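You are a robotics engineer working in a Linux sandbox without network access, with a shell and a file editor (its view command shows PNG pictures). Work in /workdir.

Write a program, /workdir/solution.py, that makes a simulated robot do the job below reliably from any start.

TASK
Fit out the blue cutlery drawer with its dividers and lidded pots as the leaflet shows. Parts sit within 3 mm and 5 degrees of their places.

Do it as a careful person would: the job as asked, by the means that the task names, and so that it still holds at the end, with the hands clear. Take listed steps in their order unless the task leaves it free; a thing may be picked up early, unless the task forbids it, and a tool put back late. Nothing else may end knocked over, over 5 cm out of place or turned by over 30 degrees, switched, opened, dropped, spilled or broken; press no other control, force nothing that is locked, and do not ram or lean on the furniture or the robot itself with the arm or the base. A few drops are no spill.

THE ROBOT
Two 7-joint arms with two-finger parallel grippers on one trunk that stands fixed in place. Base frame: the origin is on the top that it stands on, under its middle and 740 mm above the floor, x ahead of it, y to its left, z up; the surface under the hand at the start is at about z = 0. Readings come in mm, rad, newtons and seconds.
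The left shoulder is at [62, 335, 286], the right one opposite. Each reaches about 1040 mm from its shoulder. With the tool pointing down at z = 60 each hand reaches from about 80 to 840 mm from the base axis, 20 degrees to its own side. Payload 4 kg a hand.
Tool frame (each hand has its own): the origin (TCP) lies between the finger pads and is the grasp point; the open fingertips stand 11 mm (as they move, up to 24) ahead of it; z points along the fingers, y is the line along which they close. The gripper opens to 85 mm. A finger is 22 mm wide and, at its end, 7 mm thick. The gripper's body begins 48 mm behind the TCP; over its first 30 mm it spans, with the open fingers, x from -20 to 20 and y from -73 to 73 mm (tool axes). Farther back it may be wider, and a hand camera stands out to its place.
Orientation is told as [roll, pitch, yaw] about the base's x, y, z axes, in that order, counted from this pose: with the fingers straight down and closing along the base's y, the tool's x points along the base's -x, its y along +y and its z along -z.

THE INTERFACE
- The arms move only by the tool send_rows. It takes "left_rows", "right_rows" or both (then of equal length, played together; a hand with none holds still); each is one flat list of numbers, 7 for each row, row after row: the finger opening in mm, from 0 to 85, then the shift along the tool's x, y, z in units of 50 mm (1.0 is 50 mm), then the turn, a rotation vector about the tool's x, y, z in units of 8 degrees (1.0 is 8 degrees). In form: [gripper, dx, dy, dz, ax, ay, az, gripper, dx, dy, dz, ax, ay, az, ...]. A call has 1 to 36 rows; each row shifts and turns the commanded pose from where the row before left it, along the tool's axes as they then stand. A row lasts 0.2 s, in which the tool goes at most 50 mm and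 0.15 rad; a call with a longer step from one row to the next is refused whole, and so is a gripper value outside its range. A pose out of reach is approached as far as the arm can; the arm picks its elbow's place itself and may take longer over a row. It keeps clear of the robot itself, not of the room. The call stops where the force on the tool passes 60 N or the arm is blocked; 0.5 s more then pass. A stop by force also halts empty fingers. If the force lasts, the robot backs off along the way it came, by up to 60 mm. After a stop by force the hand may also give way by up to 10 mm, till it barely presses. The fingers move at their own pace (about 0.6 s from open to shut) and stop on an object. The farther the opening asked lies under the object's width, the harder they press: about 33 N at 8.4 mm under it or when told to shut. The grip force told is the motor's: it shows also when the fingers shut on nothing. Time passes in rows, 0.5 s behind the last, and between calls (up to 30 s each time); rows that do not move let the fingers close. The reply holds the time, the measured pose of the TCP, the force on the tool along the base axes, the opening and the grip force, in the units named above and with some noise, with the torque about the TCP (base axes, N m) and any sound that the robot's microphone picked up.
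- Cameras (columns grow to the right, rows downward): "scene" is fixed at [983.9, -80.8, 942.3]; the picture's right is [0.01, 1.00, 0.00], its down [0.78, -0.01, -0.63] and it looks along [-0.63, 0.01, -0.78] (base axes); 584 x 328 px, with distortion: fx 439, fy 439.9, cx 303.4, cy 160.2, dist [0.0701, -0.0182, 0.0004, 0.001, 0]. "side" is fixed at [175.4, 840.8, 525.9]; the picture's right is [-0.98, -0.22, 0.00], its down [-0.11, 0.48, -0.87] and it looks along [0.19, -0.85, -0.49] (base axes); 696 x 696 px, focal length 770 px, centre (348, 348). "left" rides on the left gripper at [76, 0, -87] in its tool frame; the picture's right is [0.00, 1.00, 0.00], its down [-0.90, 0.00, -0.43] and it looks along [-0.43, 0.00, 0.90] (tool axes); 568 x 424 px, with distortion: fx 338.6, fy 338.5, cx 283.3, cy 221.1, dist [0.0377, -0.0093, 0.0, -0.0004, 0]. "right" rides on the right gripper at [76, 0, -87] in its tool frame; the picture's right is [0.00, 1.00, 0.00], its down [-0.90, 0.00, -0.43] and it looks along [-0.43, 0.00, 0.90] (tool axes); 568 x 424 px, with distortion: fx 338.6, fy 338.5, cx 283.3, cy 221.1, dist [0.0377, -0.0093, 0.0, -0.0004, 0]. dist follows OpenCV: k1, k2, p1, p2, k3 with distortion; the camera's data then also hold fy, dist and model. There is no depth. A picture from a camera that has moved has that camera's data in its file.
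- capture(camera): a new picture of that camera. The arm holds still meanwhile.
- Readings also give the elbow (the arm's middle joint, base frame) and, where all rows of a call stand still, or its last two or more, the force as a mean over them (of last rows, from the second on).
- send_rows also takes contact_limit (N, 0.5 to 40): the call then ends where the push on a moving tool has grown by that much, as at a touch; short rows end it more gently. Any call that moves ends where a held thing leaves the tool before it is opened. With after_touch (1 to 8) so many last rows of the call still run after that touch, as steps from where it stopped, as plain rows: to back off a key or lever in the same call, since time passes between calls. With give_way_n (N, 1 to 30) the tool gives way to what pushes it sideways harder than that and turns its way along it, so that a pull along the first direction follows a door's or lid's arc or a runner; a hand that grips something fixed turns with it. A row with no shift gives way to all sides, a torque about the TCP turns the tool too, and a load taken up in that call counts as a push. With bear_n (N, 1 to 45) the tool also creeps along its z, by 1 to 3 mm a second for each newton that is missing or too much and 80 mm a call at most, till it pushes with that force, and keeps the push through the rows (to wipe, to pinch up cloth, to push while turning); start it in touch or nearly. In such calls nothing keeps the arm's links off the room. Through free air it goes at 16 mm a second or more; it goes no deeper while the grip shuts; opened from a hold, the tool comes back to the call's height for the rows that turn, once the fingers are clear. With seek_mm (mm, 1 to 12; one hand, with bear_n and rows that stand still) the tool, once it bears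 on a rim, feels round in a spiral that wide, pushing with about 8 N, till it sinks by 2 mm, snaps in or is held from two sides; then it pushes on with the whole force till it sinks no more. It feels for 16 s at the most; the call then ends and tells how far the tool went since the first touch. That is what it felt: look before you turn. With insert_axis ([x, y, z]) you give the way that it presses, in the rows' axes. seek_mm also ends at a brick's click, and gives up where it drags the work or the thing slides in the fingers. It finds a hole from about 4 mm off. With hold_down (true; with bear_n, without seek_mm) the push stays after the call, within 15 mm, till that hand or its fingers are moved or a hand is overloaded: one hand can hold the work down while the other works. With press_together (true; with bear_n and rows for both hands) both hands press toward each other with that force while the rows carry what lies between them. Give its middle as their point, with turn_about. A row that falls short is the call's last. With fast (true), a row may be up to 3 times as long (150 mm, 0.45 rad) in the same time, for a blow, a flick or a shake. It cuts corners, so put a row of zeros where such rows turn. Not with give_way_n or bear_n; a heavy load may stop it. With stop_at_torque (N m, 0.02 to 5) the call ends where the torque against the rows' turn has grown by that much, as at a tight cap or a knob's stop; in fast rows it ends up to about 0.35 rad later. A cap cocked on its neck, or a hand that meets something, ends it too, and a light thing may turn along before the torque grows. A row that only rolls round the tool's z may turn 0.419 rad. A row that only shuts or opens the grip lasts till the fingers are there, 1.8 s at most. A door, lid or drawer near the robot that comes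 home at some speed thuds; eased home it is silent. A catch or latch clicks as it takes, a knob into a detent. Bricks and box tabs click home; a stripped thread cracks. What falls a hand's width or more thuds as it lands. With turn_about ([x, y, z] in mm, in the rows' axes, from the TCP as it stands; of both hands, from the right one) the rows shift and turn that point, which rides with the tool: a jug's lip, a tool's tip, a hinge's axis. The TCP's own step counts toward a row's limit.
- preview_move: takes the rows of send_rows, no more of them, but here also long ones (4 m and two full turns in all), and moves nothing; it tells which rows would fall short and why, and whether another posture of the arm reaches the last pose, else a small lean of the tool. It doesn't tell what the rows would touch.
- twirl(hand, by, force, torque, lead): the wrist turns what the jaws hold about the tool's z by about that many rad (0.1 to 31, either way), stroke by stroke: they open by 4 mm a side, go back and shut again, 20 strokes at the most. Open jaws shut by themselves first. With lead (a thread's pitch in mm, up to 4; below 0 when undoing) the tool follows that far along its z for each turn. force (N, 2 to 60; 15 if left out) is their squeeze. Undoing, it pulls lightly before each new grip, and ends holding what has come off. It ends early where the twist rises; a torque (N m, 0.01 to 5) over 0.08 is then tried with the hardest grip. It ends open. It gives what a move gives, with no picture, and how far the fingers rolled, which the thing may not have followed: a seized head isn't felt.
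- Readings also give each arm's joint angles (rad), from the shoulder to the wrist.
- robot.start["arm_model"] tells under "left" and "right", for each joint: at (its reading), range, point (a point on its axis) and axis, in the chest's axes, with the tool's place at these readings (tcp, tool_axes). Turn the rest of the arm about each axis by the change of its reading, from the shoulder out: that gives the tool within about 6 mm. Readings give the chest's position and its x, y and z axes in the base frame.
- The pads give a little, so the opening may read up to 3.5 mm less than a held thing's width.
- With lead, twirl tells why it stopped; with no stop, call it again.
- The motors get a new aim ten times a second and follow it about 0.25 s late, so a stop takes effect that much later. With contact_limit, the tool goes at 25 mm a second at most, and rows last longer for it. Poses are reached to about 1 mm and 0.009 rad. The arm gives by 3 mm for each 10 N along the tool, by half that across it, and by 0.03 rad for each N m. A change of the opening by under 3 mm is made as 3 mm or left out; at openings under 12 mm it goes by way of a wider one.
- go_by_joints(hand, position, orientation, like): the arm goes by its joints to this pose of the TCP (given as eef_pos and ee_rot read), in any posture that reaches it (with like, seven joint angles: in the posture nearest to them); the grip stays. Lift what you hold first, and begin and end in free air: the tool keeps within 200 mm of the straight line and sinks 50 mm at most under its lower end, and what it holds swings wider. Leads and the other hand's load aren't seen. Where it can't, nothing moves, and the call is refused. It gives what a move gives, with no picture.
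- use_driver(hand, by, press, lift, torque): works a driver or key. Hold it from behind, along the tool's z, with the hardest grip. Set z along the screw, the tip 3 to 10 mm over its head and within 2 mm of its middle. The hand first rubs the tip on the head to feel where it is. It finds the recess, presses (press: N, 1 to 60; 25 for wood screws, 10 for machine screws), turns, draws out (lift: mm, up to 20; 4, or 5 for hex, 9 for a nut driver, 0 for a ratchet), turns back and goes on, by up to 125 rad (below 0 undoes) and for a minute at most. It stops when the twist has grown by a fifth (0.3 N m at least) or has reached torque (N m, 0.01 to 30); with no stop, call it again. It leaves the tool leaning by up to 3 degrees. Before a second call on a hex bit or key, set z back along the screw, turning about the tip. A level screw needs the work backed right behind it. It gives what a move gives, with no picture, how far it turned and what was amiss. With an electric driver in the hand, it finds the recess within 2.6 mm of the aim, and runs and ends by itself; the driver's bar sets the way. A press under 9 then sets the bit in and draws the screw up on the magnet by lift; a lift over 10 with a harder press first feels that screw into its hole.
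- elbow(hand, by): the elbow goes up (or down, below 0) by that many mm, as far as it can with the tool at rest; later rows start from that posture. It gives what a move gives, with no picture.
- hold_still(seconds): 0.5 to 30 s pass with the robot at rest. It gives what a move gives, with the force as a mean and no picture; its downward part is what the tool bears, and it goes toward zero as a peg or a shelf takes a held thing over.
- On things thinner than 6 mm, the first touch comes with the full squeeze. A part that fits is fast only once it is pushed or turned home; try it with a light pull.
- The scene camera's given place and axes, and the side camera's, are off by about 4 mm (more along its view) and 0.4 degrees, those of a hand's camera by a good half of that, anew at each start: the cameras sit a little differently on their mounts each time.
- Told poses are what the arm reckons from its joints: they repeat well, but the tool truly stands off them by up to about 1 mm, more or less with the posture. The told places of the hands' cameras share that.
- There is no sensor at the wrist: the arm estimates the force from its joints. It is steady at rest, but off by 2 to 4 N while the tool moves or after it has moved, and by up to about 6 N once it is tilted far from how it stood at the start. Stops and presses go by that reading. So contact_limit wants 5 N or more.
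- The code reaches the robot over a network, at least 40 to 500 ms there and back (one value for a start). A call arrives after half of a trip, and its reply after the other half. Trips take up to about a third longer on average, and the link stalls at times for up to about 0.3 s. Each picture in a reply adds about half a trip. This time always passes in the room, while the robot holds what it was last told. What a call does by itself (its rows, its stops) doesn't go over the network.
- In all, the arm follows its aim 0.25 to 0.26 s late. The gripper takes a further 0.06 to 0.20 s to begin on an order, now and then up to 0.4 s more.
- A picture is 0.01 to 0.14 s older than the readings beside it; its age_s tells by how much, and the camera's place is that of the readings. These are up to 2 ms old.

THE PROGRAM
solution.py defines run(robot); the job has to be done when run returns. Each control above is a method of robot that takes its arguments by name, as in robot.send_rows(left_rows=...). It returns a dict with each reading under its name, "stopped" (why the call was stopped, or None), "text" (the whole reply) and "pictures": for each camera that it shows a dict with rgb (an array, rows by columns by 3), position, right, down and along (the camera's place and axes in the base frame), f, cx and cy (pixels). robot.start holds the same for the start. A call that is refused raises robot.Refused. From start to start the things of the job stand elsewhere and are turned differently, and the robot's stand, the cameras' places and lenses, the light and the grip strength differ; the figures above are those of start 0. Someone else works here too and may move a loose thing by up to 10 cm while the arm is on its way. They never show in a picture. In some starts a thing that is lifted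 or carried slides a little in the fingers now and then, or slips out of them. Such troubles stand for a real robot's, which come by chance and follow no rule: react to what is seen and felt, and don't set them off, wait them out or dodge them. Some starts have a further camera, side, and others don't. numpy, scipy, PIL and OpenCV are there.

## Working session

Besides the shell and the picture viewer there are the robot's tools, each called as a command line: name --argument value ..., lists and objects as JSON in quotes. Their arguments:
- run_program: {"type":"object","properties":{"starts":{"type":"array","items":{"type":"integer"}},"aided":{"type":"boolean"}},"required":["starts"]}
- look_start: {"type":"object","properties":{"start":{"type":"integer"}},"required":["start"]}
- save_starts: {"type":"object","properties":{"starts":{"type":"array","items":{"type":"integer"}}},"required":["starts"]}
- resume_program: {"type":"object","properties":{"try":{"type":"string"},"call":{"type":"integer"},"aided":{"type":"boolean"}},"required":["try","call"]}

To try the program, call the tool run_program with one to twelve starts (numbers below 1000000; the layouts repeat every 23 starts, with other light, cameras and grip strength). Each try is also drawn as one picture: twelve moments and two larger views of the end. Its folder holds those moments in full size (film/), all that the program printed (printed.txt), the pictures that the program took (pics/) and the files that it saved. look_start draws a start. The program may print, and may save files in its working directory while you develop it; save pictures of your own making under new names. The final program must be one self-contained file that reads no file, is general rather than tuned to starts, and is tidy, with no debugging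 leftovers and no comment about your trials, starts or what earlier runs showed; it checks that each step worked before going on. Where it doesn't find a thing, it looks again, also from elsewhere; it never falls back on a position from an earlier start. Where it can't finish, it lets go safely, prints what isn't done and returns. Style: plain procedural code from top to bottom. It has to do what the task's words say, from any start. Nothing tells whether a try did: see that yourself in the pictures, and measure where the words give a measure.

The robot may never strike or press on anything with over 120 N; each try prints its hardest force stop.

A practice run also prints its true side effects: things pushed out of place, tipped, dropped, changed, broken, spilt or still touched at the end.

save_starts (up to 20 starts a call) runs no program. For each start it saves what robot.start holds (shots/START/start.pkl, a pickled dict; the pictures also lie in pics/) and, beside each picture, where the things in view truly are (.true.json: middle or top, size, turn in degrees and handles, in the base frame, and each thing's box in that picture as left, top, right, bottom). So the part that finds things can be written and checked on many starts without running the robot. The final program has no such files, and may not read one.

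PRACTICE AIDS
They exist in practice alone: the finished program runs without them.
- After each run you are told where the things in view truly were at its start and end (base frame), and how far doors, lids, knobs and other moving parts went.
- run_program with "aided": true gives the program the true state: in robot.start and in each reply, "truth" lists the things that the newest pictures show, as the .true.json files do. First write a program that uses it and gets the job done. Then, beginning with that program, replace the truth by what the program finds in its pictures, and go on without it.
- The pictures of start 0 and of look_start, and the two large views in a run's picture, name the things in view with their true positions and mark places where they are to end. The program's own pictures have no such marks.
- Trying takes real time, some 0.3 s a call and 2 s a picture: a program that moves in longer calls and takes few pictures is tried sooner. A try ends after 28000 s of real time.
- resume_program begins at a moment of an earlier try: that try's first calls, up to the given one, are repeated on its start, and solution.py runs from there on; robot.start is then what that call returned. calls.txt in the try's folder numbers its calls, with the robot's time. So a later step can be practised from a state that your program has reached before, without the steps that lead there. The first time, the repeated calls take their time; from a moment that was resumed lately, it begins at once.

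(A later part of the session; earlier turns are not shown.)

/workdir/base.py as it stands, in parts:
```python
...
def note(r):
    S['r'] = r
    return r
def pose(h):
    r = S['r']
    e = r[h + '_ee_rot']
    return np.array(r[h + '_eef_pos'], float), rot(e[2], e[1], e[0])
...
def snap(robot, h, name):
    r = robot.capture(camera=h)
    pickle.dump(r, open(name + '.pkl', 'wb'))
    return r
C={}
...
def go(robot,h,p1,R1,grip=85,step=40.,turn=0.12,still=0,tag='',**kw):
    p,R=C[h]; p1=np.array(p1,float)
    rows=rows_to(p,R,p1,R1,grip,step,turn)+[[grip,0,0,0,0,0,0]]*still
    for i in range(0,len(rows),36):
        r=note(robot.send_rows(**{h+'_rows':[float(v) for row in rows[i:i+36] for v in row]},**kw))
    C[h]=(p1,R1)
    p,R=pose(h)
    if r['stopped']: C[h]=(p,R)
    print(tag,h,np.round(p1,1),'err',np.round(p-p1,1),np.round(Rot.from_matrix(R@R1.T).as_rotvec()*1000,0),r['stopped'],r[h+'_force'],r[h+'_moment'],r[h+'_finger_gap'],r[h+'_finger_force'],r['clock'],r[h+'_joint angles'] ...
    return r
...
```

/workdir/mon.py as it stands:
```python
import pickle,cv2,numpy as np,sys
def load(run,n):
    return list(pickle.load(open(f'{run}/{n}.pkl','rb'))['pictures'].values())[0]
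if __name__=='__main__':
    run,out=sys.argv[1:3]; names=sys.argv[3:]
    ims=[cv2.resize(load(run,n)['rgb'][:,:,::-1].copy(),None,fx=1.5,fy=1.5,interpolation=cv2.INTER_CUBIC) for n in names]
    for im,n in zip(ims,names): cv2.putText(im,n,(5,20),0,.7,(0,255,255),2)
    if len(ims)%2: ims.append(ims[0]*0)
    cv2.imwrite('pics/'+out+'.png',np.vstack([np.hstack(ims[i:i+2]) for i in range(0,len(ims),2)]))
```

```bash
cd /workdir; head -52 runs/007_start1/printed.txt | cut -c1-230;python3 mon.py runs/007_start1 a g0 g1 g2 g3 g4 e0;python3 mon.py runs/007_start1 b e1 e2 e3 e4
```

```text
 right [ 400. -400.  330.] err [-0.4  0.1  0.7] [ 2. -4. -2.] None [-0.1, 0.3, -1.7] [0.14, -0.02, 0.07] 85.1 0.0 1.7 [-1.208, 0.681, -1.78, 1.66, 0.663, 1.628, 2.559]
 right [ 395.5 -330.   262.3] err [ 1.4 -6.4  8.3] [ 2. 96.  2.] None [-1.5, -1.1, -0.3] [0.33, -0.33, -0.03] 85.1 0.0 4.4 [-1.632, 0.649, -2.255, 2.527, 1.431, 0.857, 1.637]
 left [360. 260. 120.] err [-1.3  0.4  0.6] [0. 0. 2.] None [0.9, 1.4, -0.4] [0.19, 0.05, 0.1] 30.0 0.0 7.6 [-0.147, 0.347, -0.464, 2.211, 0.26, 0.634, 2.637]
 left [360. 260.  45.] err [-1.3  0.4  0.4] [ 2.  2. -0.] None [-1.8, 0.2, 0.1] [0.26, -0.21, 0.17] 29.6 0.1 9.9 [-0.003, 0.539, -0.302, 2.293, 0.445, 0.363, 2.464]
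 left [360. 260.  45.] err [-1.   0.4  0.7] [0. 0. 2.] None [-1.4, 0.1, 0.0] [0.24, -0.19, 0.17] 8.7 21.6 11.8 [-0.003, 0.539, -0.302, 2.293, 0.445, 0.363, 2.464]
 left [360. 260. 150.] err [-1.4  0.3  0.7] [0. 0. 2.] None [-0.6, -0.4, -1.2] [0.21, 0.03, -0.2] 8.7 21.5 14.5 [-0.194, 0.278, -0.508, 2.166, 0.199, 0.742, 2.695]
 left [340. -50. 130.] err [-0.5 -0.8 -0.3] [4. 2. 2.] None [-0.8, 0.6, 0.4] [0.1, 0.06, 0.1] 8.7 22.1 17.4 [0.635, 0.634, -0.469, 1.665, 0.342, 0.93, 1.908]
 left [400. -50. 280.] err [-0.3 -0.2 -0.1] [-2.  2. -4.] None [-1.6, 0.2, 0.0] [-0.03, -0.11, 0.05] 8.7 21.2 21.5 [0.777, 0.506, -0.105, 1.276, 0.049, 1.361, 0.698]
 right [ 373.3 -190.   272.3] err [  23.5 -135.4    0.9] [ -2. 265.   2.] None [-0.1, -1.8, -1.8] [0.29, -0.4, 0.2] 85.1 0.0 22.6 [-1.527, 0.658, -2.269, 2.527, 1.431, 0.948, 1.564]
 left [400. -20. 280.] err [-0.7 -0.4  0.7] [-3. -1.  5.] None [-0.5, 0.4, -0.6] [0.08, -0.1, -0.07] 8.7 21.5 24.5 [0.695, 0.456, -0.164, 1.361, 0.072, 1.328, 0.97]
 right [ 373.3 -230.   272.3] err [  22.8 -135.5    1.2] [ -2. 265.   3.] None [0.4, 0.6, -1.3] [0.2, -0.2, -0.03] 85.1 0.1 26.0 [-1.609, 0.813, -2.278, 2.519, 1.424, 1.004, 1.74]
 left [ 480. -100.  280.] err [ 0.  -0.3 -0.4] [1. 6. 0.] None [-2.0, 1.7, -0.5] [0.05, -0.36, 0.28] 8.7 22.5 28.6 [0.675, 0.777, -0.316, 0.819, 0.215, 1.574, 1.714]
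 right [ 369.5 -170.7  252.3] err [  24.1 -174.8   16.2] [ -27.  267. -172.] None [-1.0, -1.5, -1.6] [0.39, -0.55, 0.19] 85.1 0.0 31.1 [-1.885, 0.637, -2.227, 2.531, 1.381, 0.588, 1.915]
 right [ 361.2 -400.   274.2] err [  -7.5 -169.    28.4] [ -22.  266. -166.] None [0.4, 0.1, -2.0] [0.11, -0.1, -0.04] 85.1 0.2 33.9 [-1.637, 0.813, -1.843, 1.728, 0.852, 1.593, 2.749]
 left [360. 260. 150.] err [ 0.2 -0.7 -0.1] [ 2. -2.  2.] None [-0.3, 0.8, -0.8] [0.21, -0.14, 0.12] 8.7 21.9 38.3 [-0.127, 0.271, -0.431, 2.164, 0.173, 0.737, 2.723]
 left [360. 260.  70.] err [-0.5  0.   0.8] [ 2. -2.  2.] None [-0.5, 0.5, -0.2] [0.22, 0.03, -0.06] 8.7 21.7 40.7 [0.003, 0.459, -0.291, 2.274, 0.311, 0.442, 2.592]
 left [360. 260.  45.] err [ 0.  -0.1  0.7] [ 3. -2.  2.] None [-1.5, 0.1, 1.2] [0.19, 0.02, -0.1] 8.7 21.8 42.6 [0.049, 0.529, -0.236, 2.293, 0.36, 0.351, 2.546]
clock: 42.6
left_eef_pos: [360.0, 259.9, 45.7]
left_ee_rot: [0.003, -0.002, 0.002]
left_force: [-1.5, 0.1, 1.2]
left_moment: [0.19, 0.02, -0.1]
left_finger_gap: 8.7
left_finger_force: 21.8
left_joint angles: [0.049, 0.529, -0.236, 2.293, 0.36, 0.351, 2.546]
left_elbow: [271.0, 324.9, 649.8]
right_eef_pos: [353.7, -569.2, 302.5]
right_ee_rot: [-0.049, -0.086, -0.159]
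right_force: [0.3, -0.1, -1.7]
right_moment: [0.02, -0.15, 0.04]
right_finger_gap: 85.1
right_finger_force: 0.1
right_joint angles: [-1.635, 0.81, -1.843, 1.731, 0.853, 1.592, 2.745]
right_elbow: [27.1, -628.9, 581.0]
left joints allow a turn about the tool's z of: [1.396, -6.283]
chest position: [-0.0, -0.1, 285.8]
chest axes: [[1.0, 0.0, 0.0], [0.0, 1.0, 0.0], [0.0, 0.0, 1.0]]
 left [360. 260.  45.] err [-0.2  0.   0.7] [3. 0. 2.] None [-2.0, 0.3, 1.2] [0.13, -0.1, -0.18] 30.4 0.1 44.0 [0.049, 0.529, -0.236, 2.293, 0.36, 0.351, 2.546]
 left [360. 260. 250.] err [-0.5 -0.3  0.9] [ 2. -2.  2.] None [-1.1, 2.2, -0.4] [-0.16, -0.17, -0.02] 30.4 0.0 46.2 [-0.178, 0.087, -0.438, 1.97, 0.045, 1.091, 2.862]
 right [ 320. -350.  200.] err [ -16.1 -163.9   39.7] [ -25.  263. -174.] None [0.5, -0.3, 0.6] [0.14, 0.02, 0.07] 30.0 0.0 49.8 [-1.351, 0.503, -1.206, 1.826, 0.508, 1.436, 1.375]
 right [ 320. -350.  120.] err [ -37.4 -163.6   41.8] [ -25.  267. -172.] None [1.5, -0.3, -0.4] [0.04, 0.16, 0.06] 30.0 0.1 51.0 [-1.323, 0.597, -1.124, 2.012, 0.627, 1.225, 1.269]
 right [ 320. -350.   45.] err [ -57.2 -163.1   43.9] [ -25.  267. -172.] None [2.1, -0.5, 0.8] [0.13, 0.29, 0.19] 30.0 0.2 53.2 [-1.255, 0.702, -0.983, 2.155, 0.789, 1.023, 1.138]
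 right [ 320. -350.   45.] err [ -56.9 -163.2   44.4] [ -25.  265. -172.] None [2.0, -0.6, 0.9] [0.15, 0.28, 0.18] 0.0 17.8 55.1 [-1.257, 0.702, -0.984, 2.155, 0.789, 1.023, 1.138]
 right [ 320. -350.  150.] err [ -29.4 -163.5   41.1] [ -25.  263. -173.] None [1.1, -0.9, -0.4] [0.2, 0.12, -0.01] 0.0 17.8 57.6 [-1.339, 0.552, -1.155, 1.95, 0.571, 1.299, 1.319]
 right [420. -50. 250.] err [  41.3 -186.7   -2.9] [ -25.  265. -173.] None [0.6, 0.7, 0.0] [-0.19, -0.04, 0.13] 0.0 18.1 61.4 [-0.37, 0.705, -1.031, 1.421, 0.44, 1.562, 0.733]
 left [413.3 200.  262.3] err [-5.7  6.5  1.1] [  4. 150.   2.] None [-3.9, -1.3, 1.2] [0.29, -0.06, 0.06] 85.1 0.0 65.0 [-0.871, -0.483, -1.19, 2.527, 1.004, -0.087, 1.628]
 right [430.  50. 250.] err [  57.1 -188.7   -9.9] [ -29.  266. -172.] None [0.9, -0.5, 0.0] [0.14, -0.09, 0.03] 0.0 17.9 67.0 [-0.091, 0.801, -0.96, 1.223, 0.449, 1.609, 0.606]
 left [433.3  80.  242.3] err [-8.9  6.4 -2.5] [  7. 145.   6.] None [-3.0, -0.1, 2.7] [0.24, 0.27, 0.26] 85.1 0.0 68.6 [-1.114, -0.586, -1.768, 2.286, 0.831, 0.124, 1.452]
 right [430.  50. 250.] err [  57.9 -188.9   -9.5] [ -22.  267. -171.] None [2.2, -0.6, 0.2] [0.21, 0.07, 0.2] 0.0 17.9 72.0 [-0.15, 0.888, -1.168, 1.22, 0.588, 1.669, 1.283]
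 right [430.  70. 250.] err [  60.9 -188.6  -10.5] [ -23.  266. -173.] None [0.9, -2.0, 1.2] [0.43, -0.14, 0.14] 0.0 18.1 74.5 [-0.126, 0.984, -1.332, 1.178, 0.719, 1.744, 1.868]
 left [401.2 300.  244.2] err [-9.6  5.9  3.4] [ -2. 147.   1.] None [-2.8, 1.1, 1.0] [-0.31, -0.42, -0.08] 85.1 0.0 77.6 [-1.236, 0.379, -1.655, 2.066, 0.553, 0.979, 2.466]
 right [ 320. -350.  150.] err [ -30.3 -164.4   41.1] [ -22.  263. -174.] None [0.8, -0.5, -0.4] [0.47, 0.11, 0.05] 0.0 17.9 81.7 [-1.367, 0.586, -1.213, 1.948, 0.6, 1.325, 1.283]
```

View /workdir/pics/a.png

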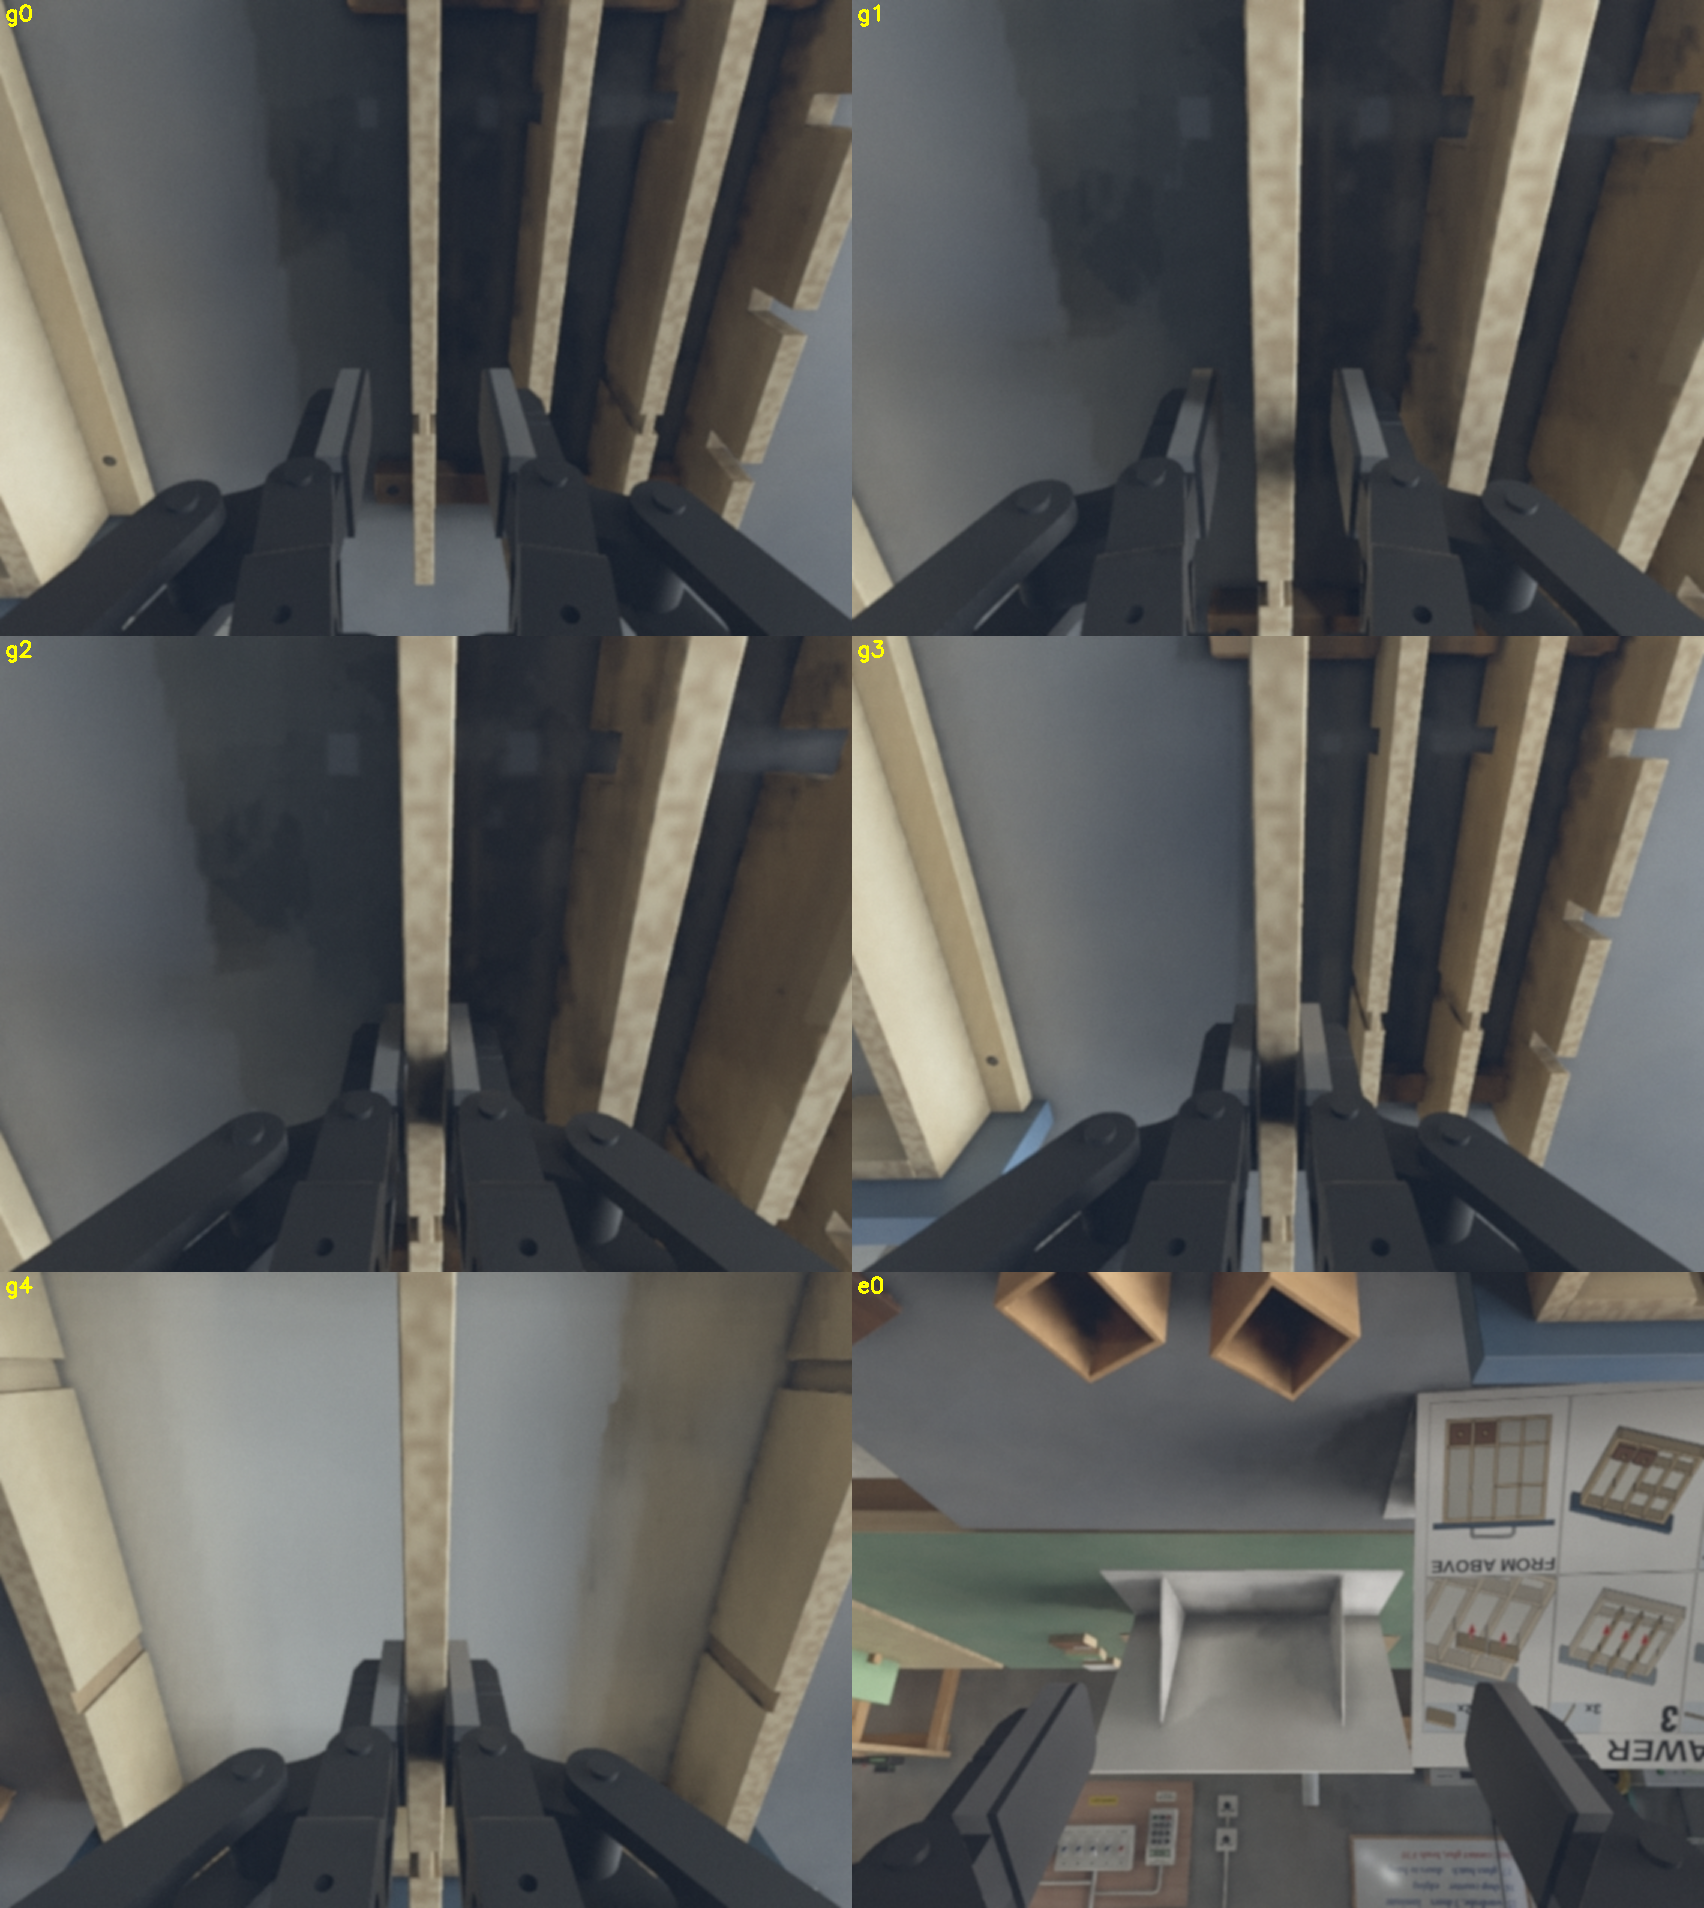

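View /workdir/pics/b.png

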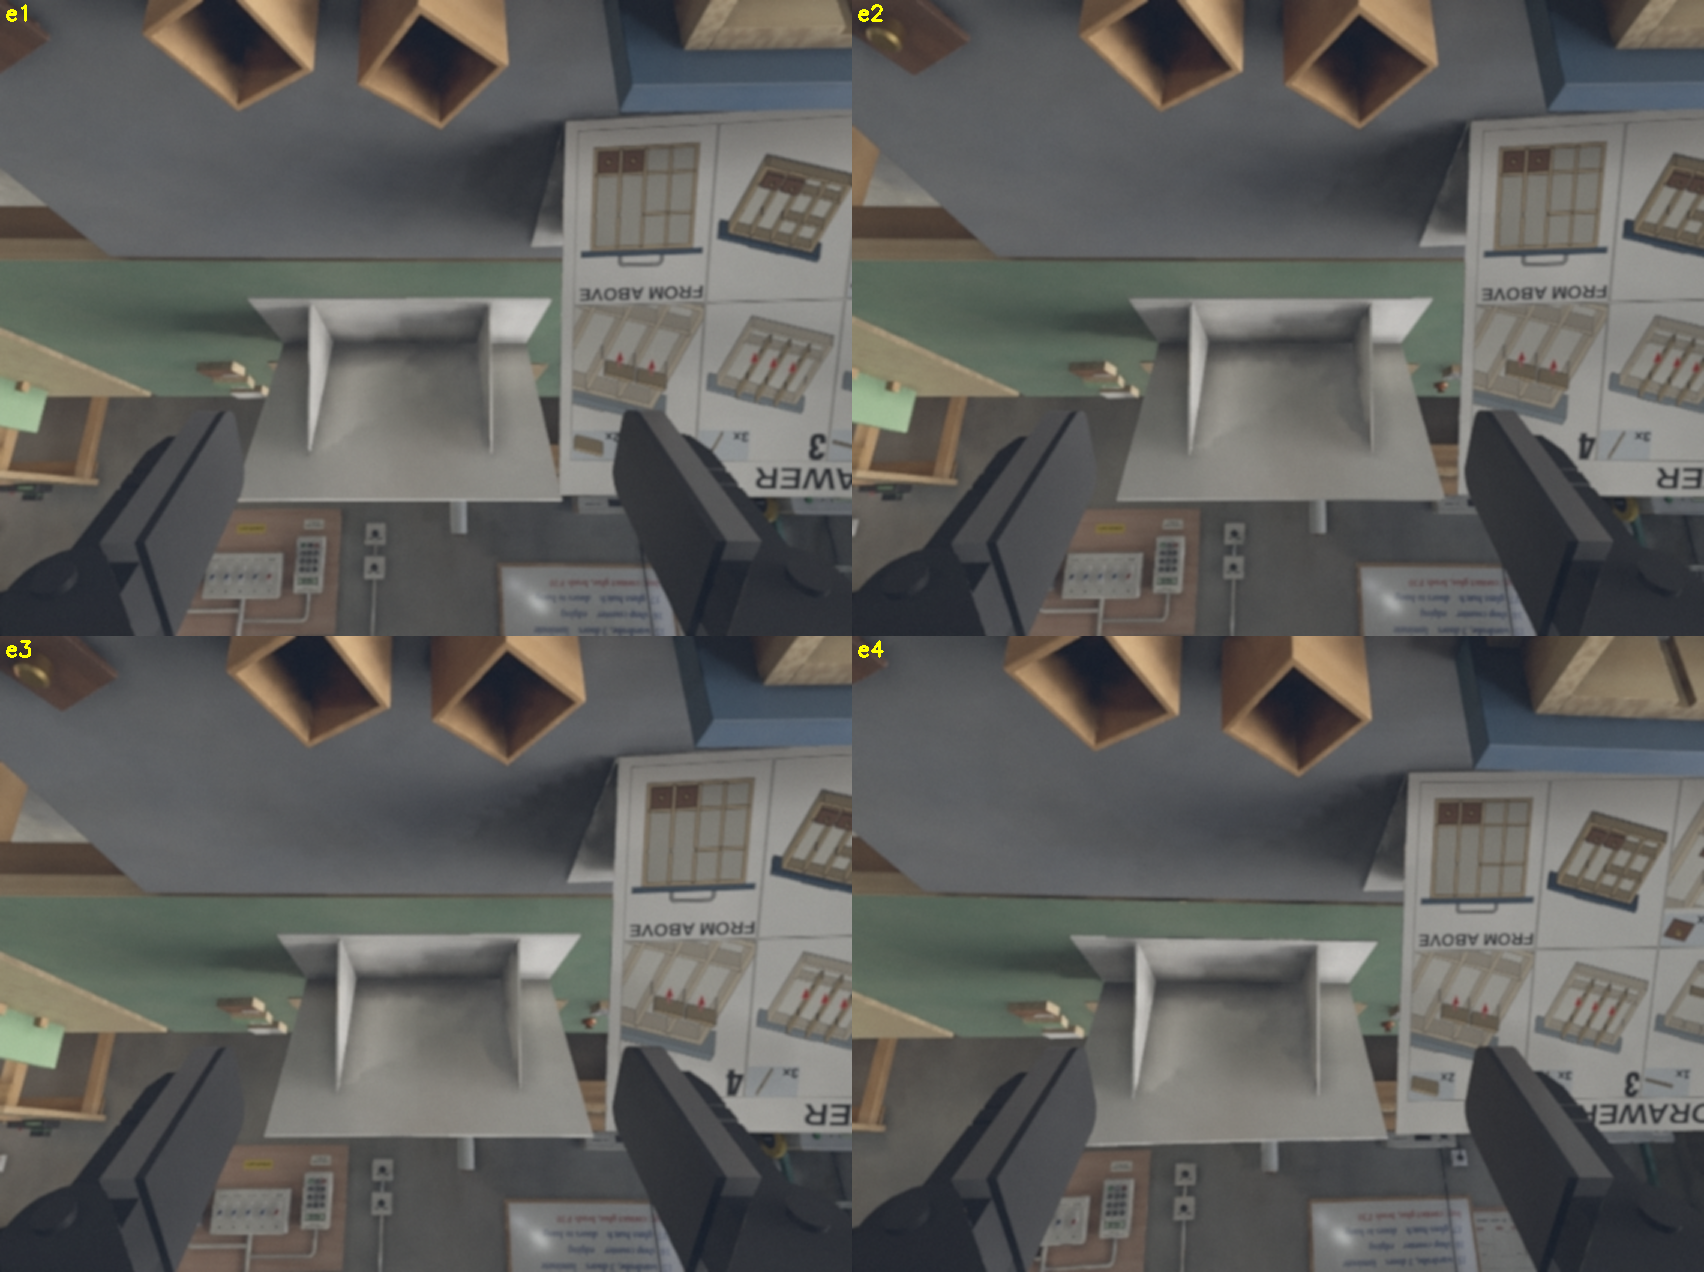

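```bash
cd /workdir; cat > kin.py <<'E'
import numpy as np, pickle
from scipy.spatial.transform import Rotation as Rot
R0 = np.diag([-1., 1., -1.])
def D(yaw=0,pitch=0,roll=0): return Rot.from_euler('xyz',[roll,pitch,yaw],degrees=True).as_matrix()@R0
def rv(w):
    a=np.linalg.norm(w)
    if a<1e-12: return np.eye(3)
    k=w/a;K=np.array([[0,-k[2],k[1]],[k[2],0,-k[0]],[-k[1],k[0],0]])
    return np.eye(3)+np.sin(a)*K+(1-np.cos(a))*K@K
def fk(m,q):
    R=np.eye(3);t=np.array([0,0,285.8]);P=[];A=[]
    for i in range(7):
        p=np.array(m['point'][i]);a=np.array(m['axis'][i]);a=a/np.linalg.norm(a)
        P.append(R@p+t);A.append(R@a)
        Q=rv(a*(q[i]-m['at'][i])); t=t+R@(p-Q@p);R=R@Q
    return R@np.array(m['tcp'])+t,R@np.array(m['tool_axes']).T,np.array(P),np.array(A)
def ik(m,q,p,R,it=60):
    q=np.array(q,float);lo,hi=np.array(m['range']).T
    for k in range(it):
        p0,R_,P,A=fk(m,q)
        e=np.r_[(p-p0)/300,Rot.from_matrix(R@R_.T).as_rotvec()]
        if np.linalg.norm(e)<1e-4: break
        J=np.vstack([np.cross(A,p0-P).T/300,A.T])
        free=np.ones(7)
        for _ in range(3):
            Jf=J*free
            dq=Jf.T@np.linalg.solve(Jf@Jf.T+1e-3*np.eye(6),e)
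            bad=((q+dq>hi)|(q+dq<lo))&(free>0)&((q>=hi-1e-6)|(q<=lo+1e-6))
            if not bad.any():break
            free[bad]=0
        q=np.clip(q+dq*min(1,.4/np.abs(dq).max()),lo,hi)
    return q,np.linalg.norm(e)
if __name__=='__main__':
    d=pickle.load(open('shots/1/start.pkl','rb'));M=d['arm_model']
    np.set_printoptions(precision=2,suppress=True)
    print(fk(M['left'],[0.049, 0.529, -0.236, 2.293, 0.36, 0.351, 2.546])[:3])
    for h,p,R in [('right',[430,-200,250],D(40,-50)),('right',[450,-200,250],D(60,-50)),('right',[500,-200,250],D(0,-60)),('left',[520,100,280],D(0,-60)),('left',[480,100,280],D(-30,-60)),('right',[320,-350,45],D(-90)),('right',[270,-350,45],D(-90)),('right',[220,-300,45],D(-90)),('left',[220,-300,45],D(90)),('left',[270,-400,45],D(90)),('left',[240,-150,75],D(0))]:
        q,e=ik(M[h],M[h]['at'],np.array(p,float),R);print(h,p,q,round(e,4))
    for s in range(23):
        d=pickle.load(open(f'shots/{s}/start.pkl','rb'));print(s,d['left_joint angles'],d['right_joint angles'],d['left_ee_rot'],d['right_ee_rot'])
E
python3 kin.py
```

```text
(array([360.26, 260.01,  45.9 ]), array([[-1., -0.,  0.],
       [-0.,  1.,  0.],
       [-0.,  0., -1.]]), array([[ 60.  , 330.  , 157.5 ],
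       [ 60.25, 335.38, 285.8 ],
       [166.61, 336.58, 467.45],
       [271.12, 325.25, 649.83],
       [329.41, 279.59, 454.89],
       [359.69, 259.31, 355.4 ],
       [359.97, 259.6 , 188.  ]]))
right [430, -200, 250] [-1.29  0.69 -1.76  2.48  1.87  0.32  1.9 ] 0.0
right [450, -200, 250] [-1.16  1.21 -1.89  2.24  1.21  0.71  2.99] 0.0
right [500, -200, 250] [-0.19  0.44 -1.07  2.5   2.08  1.12  0.63] 0.0
left [520, 100, 280] [ 0.75  0.29 -0.15  2.23  1.8   0.8   0.73] 0.0
left [480, 100, 280] [ 0.55  0.11  0.09  2.48  0.13 -0.51  3.05] 0.0
right [320, -350, 45] [-0.58  0.58 -0.66  2.43  0.99  0.41  0.62] 0.0
right [270, -350, 45] [-0.95  1.12 -1.5   2.53  1.33  1.16  0.06] 0.0305
right [220, -300, 45] [-0.68  1.07 -1.5   2.53  1.22  1.13 -0.16] 0.1405
left [220, -300, 45] [ 1.3   1.06 -0.06  0.96  0.06  1.12  0.22] 0.0
left [270, -400, 45] [ 1.31  1.46  0.87  0.03 -0.86  1.62  0.29] 0.0637
left [240, -150, 75] [ 0.96  0.78 -0.42  1.57  0.39  0.87  1.62] 0.0
0 [0.473, 0.225, -0.272, 1.499, 0.061, 1.426, 2.395] [1.936, -0.67, 1.323, 1.759, 0.648, 1.574, 2.457] [0.0, 0.0, 0.0] [0.0, 0.0, -0.011]
1 [0.267, 0.611, -0.461, 1.019, 0.257, 1.562, 2.487] [-0.78, 0.723, -1.525, 1.672, 0.726, 1.463, 2.316] [-0.002, 0.0, 0.0] [0.002, -0.002, -0.002]
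2 [0.332, 0.391, -0.354, 1.297, 0.133, 1.477, 2.468] [0.534, 0.449, 1.087, 1.56, -0.401, 1.375, -2.552] [0.0, 0.0, -0.002] [-0.002, -0.002, 0.0]
3 [0.222, 0.171, -0.49, 1.545, 0.08, 1.447, 2.426] [-0.6, 0.272, -1.166, 1.567, 0.251, 1.466, 2.564] [0.0, 0.0, -0.002] [0.002, 0.0, 0.0]
4 [0.236, 0.419, -0.468, 1.449, 0.192, 1.318, 2.424] [0.564, 0.384, 1.203, 1.529, -0.358, 1.473, -2.494] [0.0, 0.0, 0.0] [-0.002, -0.002, -0.002]
5 [0.55, 0.478, -0.19, 1.066, 0.087, 1.604, 2.424] [0.087, 0.463, 0.799, 1.342, -0.328, 1.468, -2.452] [0.0, 0.0, 0.0] [0.0, -0.002, 0.0]
6 [-0.269, 0.346, -0.869, 1.7, 0.279, 1.227, 2.477] [-0.714, 0.464, -1.281, 1.431, 0.442, 1.567, 2.602] [0.0, 0.0, 0.0] [0.002, 0.0, -0.004]
7 [0.386, 0.398, -0.298, 1.248, 0.113, 1.511, 2.473] [-0.768, 0.654, -1.496, 1.588, 0.653, 1.511, 2.386] [0.0, 0.0, 0.0] [0.0, -0.002, -0.002]
8 [0.476, 0.216, -0.264, 1.45, 0.056, 1.484, 2.403] [-0.688, 0.627, -1.419, 1.538, 0.621, 1.506, 2.402] [0.0, 0.0, -0.002] [0.002, -0.001, 0.0]
9 [0.764, 0.536, 0.11, 0.953, -0.056, 1.653, 2.466] [-0.127, 0.038, 0.365, 1.702, -0.014, 1.403, -2.648] [-0.002, -0.002, -0.002] [0.0, 0.0, 0.0]
10 [0.112, 0.351, -0.557, 1.395, 0.183, 1.45, 2.478] [0.735, 0.485, 1.297, 1.543, -0.469, 1.468, -2.562] [0.0, 0.0, -0.002] [0.0, -0.002, 0.0]
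11 [0.785, 0.569, 0.106, 0.897, -0.058, 1.677, 2.44] [0.216, 0.45, 0.852, 1.531, -0.346, 1.318, -2.47] [0.0, 0.0, -0.002] [0.0, -0.002, 0.0]
12 [0.089, 0.408, -0.646, 1.438, 0.246, 1.377, 2.4] [-0.874, 0.677, -1.588, 1.646, 0.679, 1.524, 2.382] [0.0, 0.0, -0.002] [0.0, -0.002, -0.002]
13 [0.468, 0.222, -0.272, 1.517, 0.059, 1.412, 2.4] [-0.819, 0.62, -1.508, 1.581, 0.62, 1.524, 2.433] [0.0, 0.0, -0.002] [0.0, -0.001, -0.002]
14 [0.51, 0.426, -0.171, 1.138, 0.07, 1.581, 2.478] [1.857, -0.621, 1.269, 1.686, 0.592, 1.648, 2.541] [-0.002, 0.0, -0.002] [0.002, -0.002, -0.002]
15 [-0.066, 0.305, -0.639, 1.607, 0.187, 1.292, 2.541] [-0.621, 0.476, -1.225, 1.403, 0.45, 1.564, 2.573] [0.0, 0.0, -0.002] [-0.002, -0.004, -0.002]
16 [0.298, 0.389, -0.377, 1.368, 0.141, 1.412, 2.47] [2.014, -0.679, 1.321, 1.688, 0.654, 1.634, 2.431] [0.0, 0.0, 0.0] [0.002, 0.0, 0.0]
17 [0.113, 0.36, -0.524, 1.527, 0.182, 1.302, 2.484] [0.784, 0.461, 1.34, 1.567, -0.449, 1.471, -2.564] [-0.002, 0.0, 0.0] [-0.002, -0.002, 0.0]
18 [0.175, 0.415, -0.532, 1.475, 0.213, 1.309, 2.417] [1.984, -0.532, 1.19, 1.724, 0.492, 1.625, 2.321] [0.0, 0.0, 0.0] [0.0, 0.0, -0.002]
19 [-0.059, 0.382, -0.691, 1.662, 0.258, 1.194, 2.449] [-0.7, 0.616, -1.417, 1.534, 0.607, 1.513, 2.414] [0.0, 0.0, 0.0] [0.0, 0.0, -0.005]
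20 [0.55, 0.468, -0.176, 1.075, 0.079, 1.606, 2.438] [0.597, 0.424, 1.237, 1.515, -0.4, 1.485, -2.498] [0.0, 0.0, -0.002] [-0.002, 0.0, -0.002]
21 [0.03, 0.382, -0.632, 1.564, 0.232, 1.274, 2.447] [-0.693, 0.709, -1.45, 1.632, 0.71, 1.445, 2.313] [0.002, 0.0, 0.0] [0.0, -0.002, -0.002]
22 [-0.08, 0.332, -0.691, 1.59, 0.216, 1.299, 2.499] [-0.63, 0.538, -1.312, 1.417, 0.517, 1.573, 2.499] [0.0, 0.0, 0.0] [0.0, 0.0, -0.002]
```

```bash
cd /workdir; sed -i "s/    if r\['stopped'\]: C\[h\]=(p,R)/    if r['stopped'] or np.linalg.norm(p-p1)>3: C[h]=(p,R); print(r['text'][:300])/" base.py; cat base.py > solution.py; cat >> solution.py <<'E'
def run(robot):
    note(robot.start)
    for h in ['left','right']: C[h]=pose(h)
    h='left'
    go(robot,'right',[480,-350,330],D())
    go(robot,'right',[450,-300,270],D(45,-50))
    c=snap(robot,'right','z')['pictures']['right']
    def spot(d): return c['position']+d*c['along']-0.2*d*c['down']
    print(spot(150),spot(200))
    for nm,y in [('L',260),('X',395)]:
        go(robot,h,[360,y,150],D(),30)
        go(robot,h,[360,y,45],D(),30,step=20)
        go(robot,h,[360,y,45],D(),0)
        go(robot,h,[360,y,150],D(),0,step=20)
        go(robot,h,[420,0,280],D(45),0)
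        for k,(yaw,d) in enumerate([(45,130),(75,140),(115,160)]):
            R=D(yaw)
            go(robot,h,spot(d)-R@[138,0,38],R,0); snap(robot,'right',f'{nm}{k}')
        go(robot,h,[420,0,280],D(45),0)
        go(robot,h,[360,y,150],D(),0)
        go(robot,h,[360,y,70],D(),0,step=20)
        r=go(robot,h,[360,y,45],D(),0,step=5,contact_limit=8)
        go(robot,h,C[h][0],D(),30)
        go(robot,h,[360,y,150],D(),30)
    go(robot,'right',[450,-550,330],D(0,0))
    go(robot,h,[320,-100,200],D(90),30)
    go(robot,h,[270,-350,150],D(90,10),30); snap(robot,h,'s0')
    go(robot,h,[270,-350,48],D(90,10),30,step=20); snap(robot,h,'s1')
    go(robot,h,[270,-350,48],D(90,10),0); snap(robot,h,'s2')
    go(robot,h,[270,-350,150],D(90,10),0,step=20); snap(robot,h,'s3')
    go(robot,h,[420,0,280],D(90,10),0)
    go(robot,'right',[450,-300,270],D(45,-50))
    for k,(yaw,d) in enumerate([(135,215),(180,215),(225,225)]):
        go(robot,h,spot(d)+[0,0,40],D(yaw,10),0); snap(robot,'right',f'S{k}')
    go(robot,h,[420,0,280],D(90,10),0)
    go(robot,'right',[450,-550,330],D(0,0))
    go(robot,h,[270,-350,150],D(90,10),0)
    go(robot,h,[270,-350,70],D(90,10),0,step=20)
    r=go(robot,h,[270,-350,48],D(90,10),0,step=5,contact_limit=8)
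    go(robot,h,C[h][0],D(90,10),30)
    go(robot,h,[270,-350,150],D(90,10),30)
    go(robot,h,[420,100,280],D(90,10),85)
    go(robot,h,[450,100,270],D(-45+360*0,-50)) if 0 else None
    h='right'
    go(robot,h,[320,-469,120],D(-34),40); snap(robot,h,'k0')
    go(robot,h,[320,-469,36],D(-34),40,step=20); snap(robot,h,'k1')
    go(robot,h,[320,-469,36],D(-34),0); snap(robot,h,'k2')
    go(robot,h,[320,-469,150],D(-34),0); snap(robot,h,'k3')
    go(robot,h,[420,-300,280],D(-34),0)
    go(robot,'left',[450,300,270],D(0,0))
    go(robot,'left',[470,300,250],D(-40,-55))
    c=snap(robot,'left','z')['pictures']['left']
    go(robot,h,spot(215)+[0,0,40],D(-34),0); snap(robot,'left','K0')
    go(robot,h,spot(215)+[0,0,80],D(-34),0); snap(robot,'left','K1')
    go(robot,h,spot(215)+[0,0,60],D(-80),0); snap(robot,'left','K2')
E
```

```text
(no output)
```

run_program --starts '[1]'

```text
start 1: the program ran to its end; ended at 145 s after 81 calls; force stops 0; side effects: cutlery lid0 is still touched; picture: runs/008_start1/film.png
truly, at the start (base frame, mm): cross divider middle [360.0, 395.0, 23.0], turned 0.0 degrees; long divider middle [360.0, 350.0, 23.0], turned 180.0 degrees; long divider middle [360.0, 305.0, 23.0], turned 180.0 degrees; long divider middle [360.0, 260.0, 23.0], turned 180.0 degrees; short divider middle [270.0, -350.0, 23.0], turned -90.0 degrees; beech pot middle [495.0, -323.0, 32.0], turned -126.0 degrees; walnut lid middle [320.0, -469.0, 13.0], turned 56.0 degrees; short divider middle [320.0, -350.0, 23.0], turned -90.0 degrees; beech pot middle [483.0, -423.0, 32.0], turned 120.0 degrees; walnut lid middle [512.0, -590.0, 13.0], turned 28.0 degrees; leaflet middle [677.0, -5.0, 133.0], turned -86.0 degrees; cutlery drawer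 middle [366.0, -50.0, 40.0], turned 90.0 degrees
truly, at the end (base frame, mm): cross divider middle [361.0, 394.0, 23.0], turned 0.0 degrees; long divider middle [360.0, 350.0, 23.0], turned 180.0 degrees; long divider middle [360.0, 305.0, 23.0], turned 180.0 degrees; long divider middle [359.0, 260.0, 23.0], turned -180.0 degrees; short divider middle [270.0, -349.0, 23.0], turned -90.0 degrees; beech pot middle [495.0, -323.0, 32.0], turned -126.0 degrees; walnut lid middle [528.0, 193.0, 184.0], turned 52.0 degrees; short divider middle [320.0, -350.0, 23.0], turned -90.0 degrees; beech pot middle [483.0, -423.0, 32.0], turned 120.0 degrees; walnut lid middle [512.0, -590.0, 13.0], turned 28.0 degrees; leaflet middle [677.0, -5.0, 133.0], turned -86.0 degrees; cutlery drawer middle [366.0, -50.0, 40.0], turned 90.0 degrees
 None [0.5, -1.6, 1.5] [0.39, 0.09, 0.2] 16.0 21.7 125.3 [-1.251, 0.93, -1.168, 2.321, 1.279, 0.885, 1.724]
 right [ 320. -469.  150.] err [0.2 0.3 0.9] [-4.  3.  5.] None [0.7, -1.2, -0.2] [0.14, -0.1, 0.03] 16.0 21.5 127.1 [-1.466, 0.757, -1.525, 2.185, 0.876, 1.114, 2.023]
 right [ 420. -300.  280.] err [0.4 0.5 0.4] [-6.  4.  5.] None [0.2, 0.9, -1.8] [-0.02, -0.11, 0.01] 16.0 21.2 129.7 [-0.874, 0.565, -1.492, 1.74, 0.578, 1.393, 1.831]
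clock: 133.4
left_eef_pos: [446.9, 301.4, 270.4]
left_ee_rot: [-0.003, 0.0, 0.002]
left_force: [-1.7, 0.1, -0.3]
left_moment: [0.21, -0.5, 0.1]
left_finger_gap: 85.1
left_finger_force: 0.0
left_joint angles: [-0.356, 0.276, -0.545, 1.705, 0.148, 1.203, 2.915]
left_elbow: [161.8, 375.0, 692.1]
right_
 left [450. 300. 270.] err [-3.1  1.4  0.4] [-3. -0.  2.] None [-1.7, 0.1, -0.3] [0.21, -0.5, 0.1] 85.1 0.0 133.4 [-0.356, 0.276, -0.545, 1.705, 0.148, 1.203, 2.915]
 left [470. 300. 250.] err [-0.2 -0.7 -0.1] [ 0. -4.  0.] None [-5.3, -1.0, 2.5] [0.43, 0.06, 0.57] 85.1 0.1 136.6 [-1.532, 0.883, -1.6, 2.358, 1.11, 0.159, 3.058]
clock: 141.1
left_eef_pos: [469.9, 299.6, 249.8]
left_ee_rot: [0.005, -0.96, -0.7]
left_force: [-5.0, -0.7, 2.8]
left_moment: [0.41, 0.1, 0.53]
left_finger_gap: 85.1
left_finger_force: 0.0
left_joint angles: [-1.532, 0.88, -1.6, 2.358, 1.107, 0.161, 3.056]
left_elbow: [60.1, 649.9, 559.0]
right_eef_
 right [539.4 242.9 199.3] err [-12.2 -53.5   6.1] [-1. -2.  3.] None [0.7, -2.0, 0.6] [0.56, -0.09, 0.04] 16.0 22.0 141.1 [0.836, 1.262, -0.866, 0.019, 0.862, 1.868, 1.7]
clock: 142.6
left_eef_pos: [469.9, 299.6, 249.8]
left_ee_rot: [0.005, -0.96, -0.7]
left_force: [-5.0, -0.7, 2.8]
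left_moment: [0.4, 0.1, 0.53]
left_finger_gap: 85.1
left_finger_force: 0.1
left_joint angles: [-1.532, 0.88, -1.602, 2.358, 1.107, 0.161, 3.056]
left_elbow: [60.1, 649.9, 559.0]
right_eef
 right [539.4 242.9 239.3] err [-12.5 -51.2 -32. ] [ 5. -6.  3.] None [0.9, -2.0, 0.5] [0.43, -0.01, 0.14] 16.0 21.7 142.6 [0.84, 1.258, -0.866, 0.019, 0.86, 1.862, 1.696]
clock: 144.2
left_eef_pos: [469.9, 299.6, 249.8]
left_ee_rot: [0.005, -0.962, -0.7]
left_force: [-5.0, -0.6, 2.9]
left_moment: [0.4, 0.1, 0.52]
left_finger_gap: 85.1
left_finger_force: 0.1
left_joint angles: [-1.532, 0.88, -1.602, 2.358, 1.107, 0.161, 3.056]
left_elbow: [60.1, 649.9, 559.0]
right_ee
 right [539.4 242.9 219.3] err [-12.7 -49.2 -11.2] [  7. -15. 747.] None [-0.6, -1.1, -0.5] [0.38, -0.21, 0.0] 16.0 21.8 144.2 [0.82, 1.241, -0.869, 0.082, 0.85, 1.833, 1.607]
```

```bash
cd /workdir; python3 mon.py runs/008_start1 a L0 L1 L2 X2 S0 S1;python3 mon.py runs/008_start1 b s0 s3 k0 k3 K0 S2; grep -v '^[lrc]' runs/008_start1/printed.txt | sed -n 28,45p | cut -c1-200
```

```text
 left [360. 395.  70.] err [-2.  -0.9 -1.2] [-2. -2.  4.] None [-1.8, 2.0, -0.4] [-0.18, -0.05, 0.03] 8.7 21.9 61.3 [-0.801, 0.59, -0.794, 2.271, 0.801, 0.581, 2.527]
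 left [360. 395.  45.] err [-1.5 -0.4 -0.1] [-2. -3.  4.] None [0.1, 0.9, 1.4] [0.05, 0.15, 0.17] 8.7 21.5 63.2 [-0.728, 0.637, -0.696, 2.292, 0.902, 0.504, 2.44]
 left [360. 395.  45.] err [-1.4 -0.6 -0.4] [-2. -2.  2.] None [0.1, 1.1, 0.2] [-0.08, 0.27, 0.0] 30.4 0.0 64.7 [-0.728, 0.639, -0.696, 2.292, 0.902, 0.504, 2.438]
 left [360. 395. 150.] err [-1.  -0.7 -1.2] [-2. -3.  2.] None [-2.2, 0.7, -1.6] [0.21, -0.18, -0.02] 30.4 0.1 66.1 [-1.033, 0.44, -1.066, 2.164, 0.532, 0.824, 2.772]
 right [ 450. -550.  330.] err [0.  0.5 1.1] [2. 0. 0.] None [1.9, 0.0, -1.2] [0.18, 0.17, 0.03] 85.1 0.0 68.9 [-1.227, 0.836, -1.646, 1.351, 0.853, 1.772, 2.913]
 left [ 320. -100.  200.] err [ 0.  -0.5  0.7] [-2. -4.  5.] None [-1.4, 0.9, -1.4] [0.36, -0.16, -0.16] 30.4 0.1 73.4 [0.862, 0.565, -0.265, 1.463, 0.157, 1.131, 0.41]
 left [ 270. -350.  150.] err [ 0.7 -0.8 -0.2] [4. 0. 4.] None [-1.6, 2.0, -0.3] [-0.04, -0.24, 0.2] 30.4 0.1 75.8 [1.166, 1.014, -0.25, 0.754, 0.175, 1.225, 0.239]
 left [ 270. -350.   48.] err [ 0.5 -1.2  0.6] [2. 0. 4.] None [-3.0, 0.7, -0.4] [-0.04, -0.34, -0.02] 30.4 0.0 79.0 [1.161, 1.112, -0.237, 0.878, 0.188, 1.005, 0.229]
 left [ 270. -350.   48.] err [ 0.5 -1.2  0.6] [2. 0. 4.] None [-3.3, 0.4, -0.3] [0.03, -0.33, -0.04] 8.7 21.7 80.8 [1.161, 1.112, -0.237, 0.878, 0.188, 1.005, 0.229]
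 left [ 270. -350.  150.] err [ 1.1 -0.9  0.4] [2. 0. 4.] None [-1.0, 0.5, -0.3] [0.07, -0.08, 0.03] 8.7 21.6 83.3 [1.166, 1.012, -0.25, 0.756, 0.173, 1.223, 0.239]
 left [420.   0. 280.] err [-0.7  0.   0.2] [ 2. -2.  5.] None [-1.6, 0.5, -0.1] [0.02, -0.2, 0.08] 8.7 21.7 87.0 [0.429, 0.396, -0.33, 1.489, -0.002, 1.161, 0.84]
 right [ 450. -300.  270.] err [0.2 0.9 0.7] [-3. -1.  3.] None [0.5, -1.4, -0.5] [0.32, -0.18, 0.07] 85.1 0.1 89.8 [-1.415, 1.241, -2.033, 2.262, 1.201, 0.834, 2.911]
 left [ 508.2 -241.   211.8] err [-0.3  0.4 -0.2] [-2.  1.  4.] None [-3.8, 2.0, 0.1] [0.05, -0.4, -0.07] 8.7 22.3 92.2 [0.901, 1.018, -0.051, 0.525, 0.066, 1.426, -0.147]
 left [ 508.2 -241.   211.8] err [-0.8 -0.1  0.2] [-2.  1.  3.] None [-2.0, 0.5, 1.3] [0.04, -0.14, 0.26] 8.7 21.4 95.2 [0.976, 1.155, 0.106, 0.215, 0.044, 1.67, -0.935]
 left [ 514.7 -234.5  207.3] err [-5.5 -3.9  3.6] [  -4.   -4. -619.] None [-1.3, 0.4, -1.0] [0.07, -0.09, 0.1] 8.7 21.5 97.2 [0.97, 1.236, 0.155, 0.033, 0.007, 1.789, -1.089]
 left [420.   0. 280.] err [-2.  -0.2  0.2] [-0. -2.  3.] None [-0.8, -0.6, -0.4] [0.22, 0.01, -0.08] 8.7 22.2 102.1 [0.41, 0.396, -0.36, 1.492, 0.009, 1.157, 0.829]
 right [ 450. -550.  330.] err [ 0.1 -0.1  0.7] [3. 0. 3.] None [2.8, 0.5, -0.8] [0.09, 0.39, -0.01] 85.1 0.2 104.9 [-1.229, 0.838, -1.648, 1.351, 0.853, 1.773, 2.916]
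 left [ 270. -350.  150.] err [-0.3 -1.1 -0.9] [ 2. -2.  4.] None [-1.0, 2.5, 0.4] [0.05, -0.14, 0.01] 8.7 21.7 108.0 [1.162, 1.014, -0.265, 0.761, 0.19, 1.218, 0.23]
```

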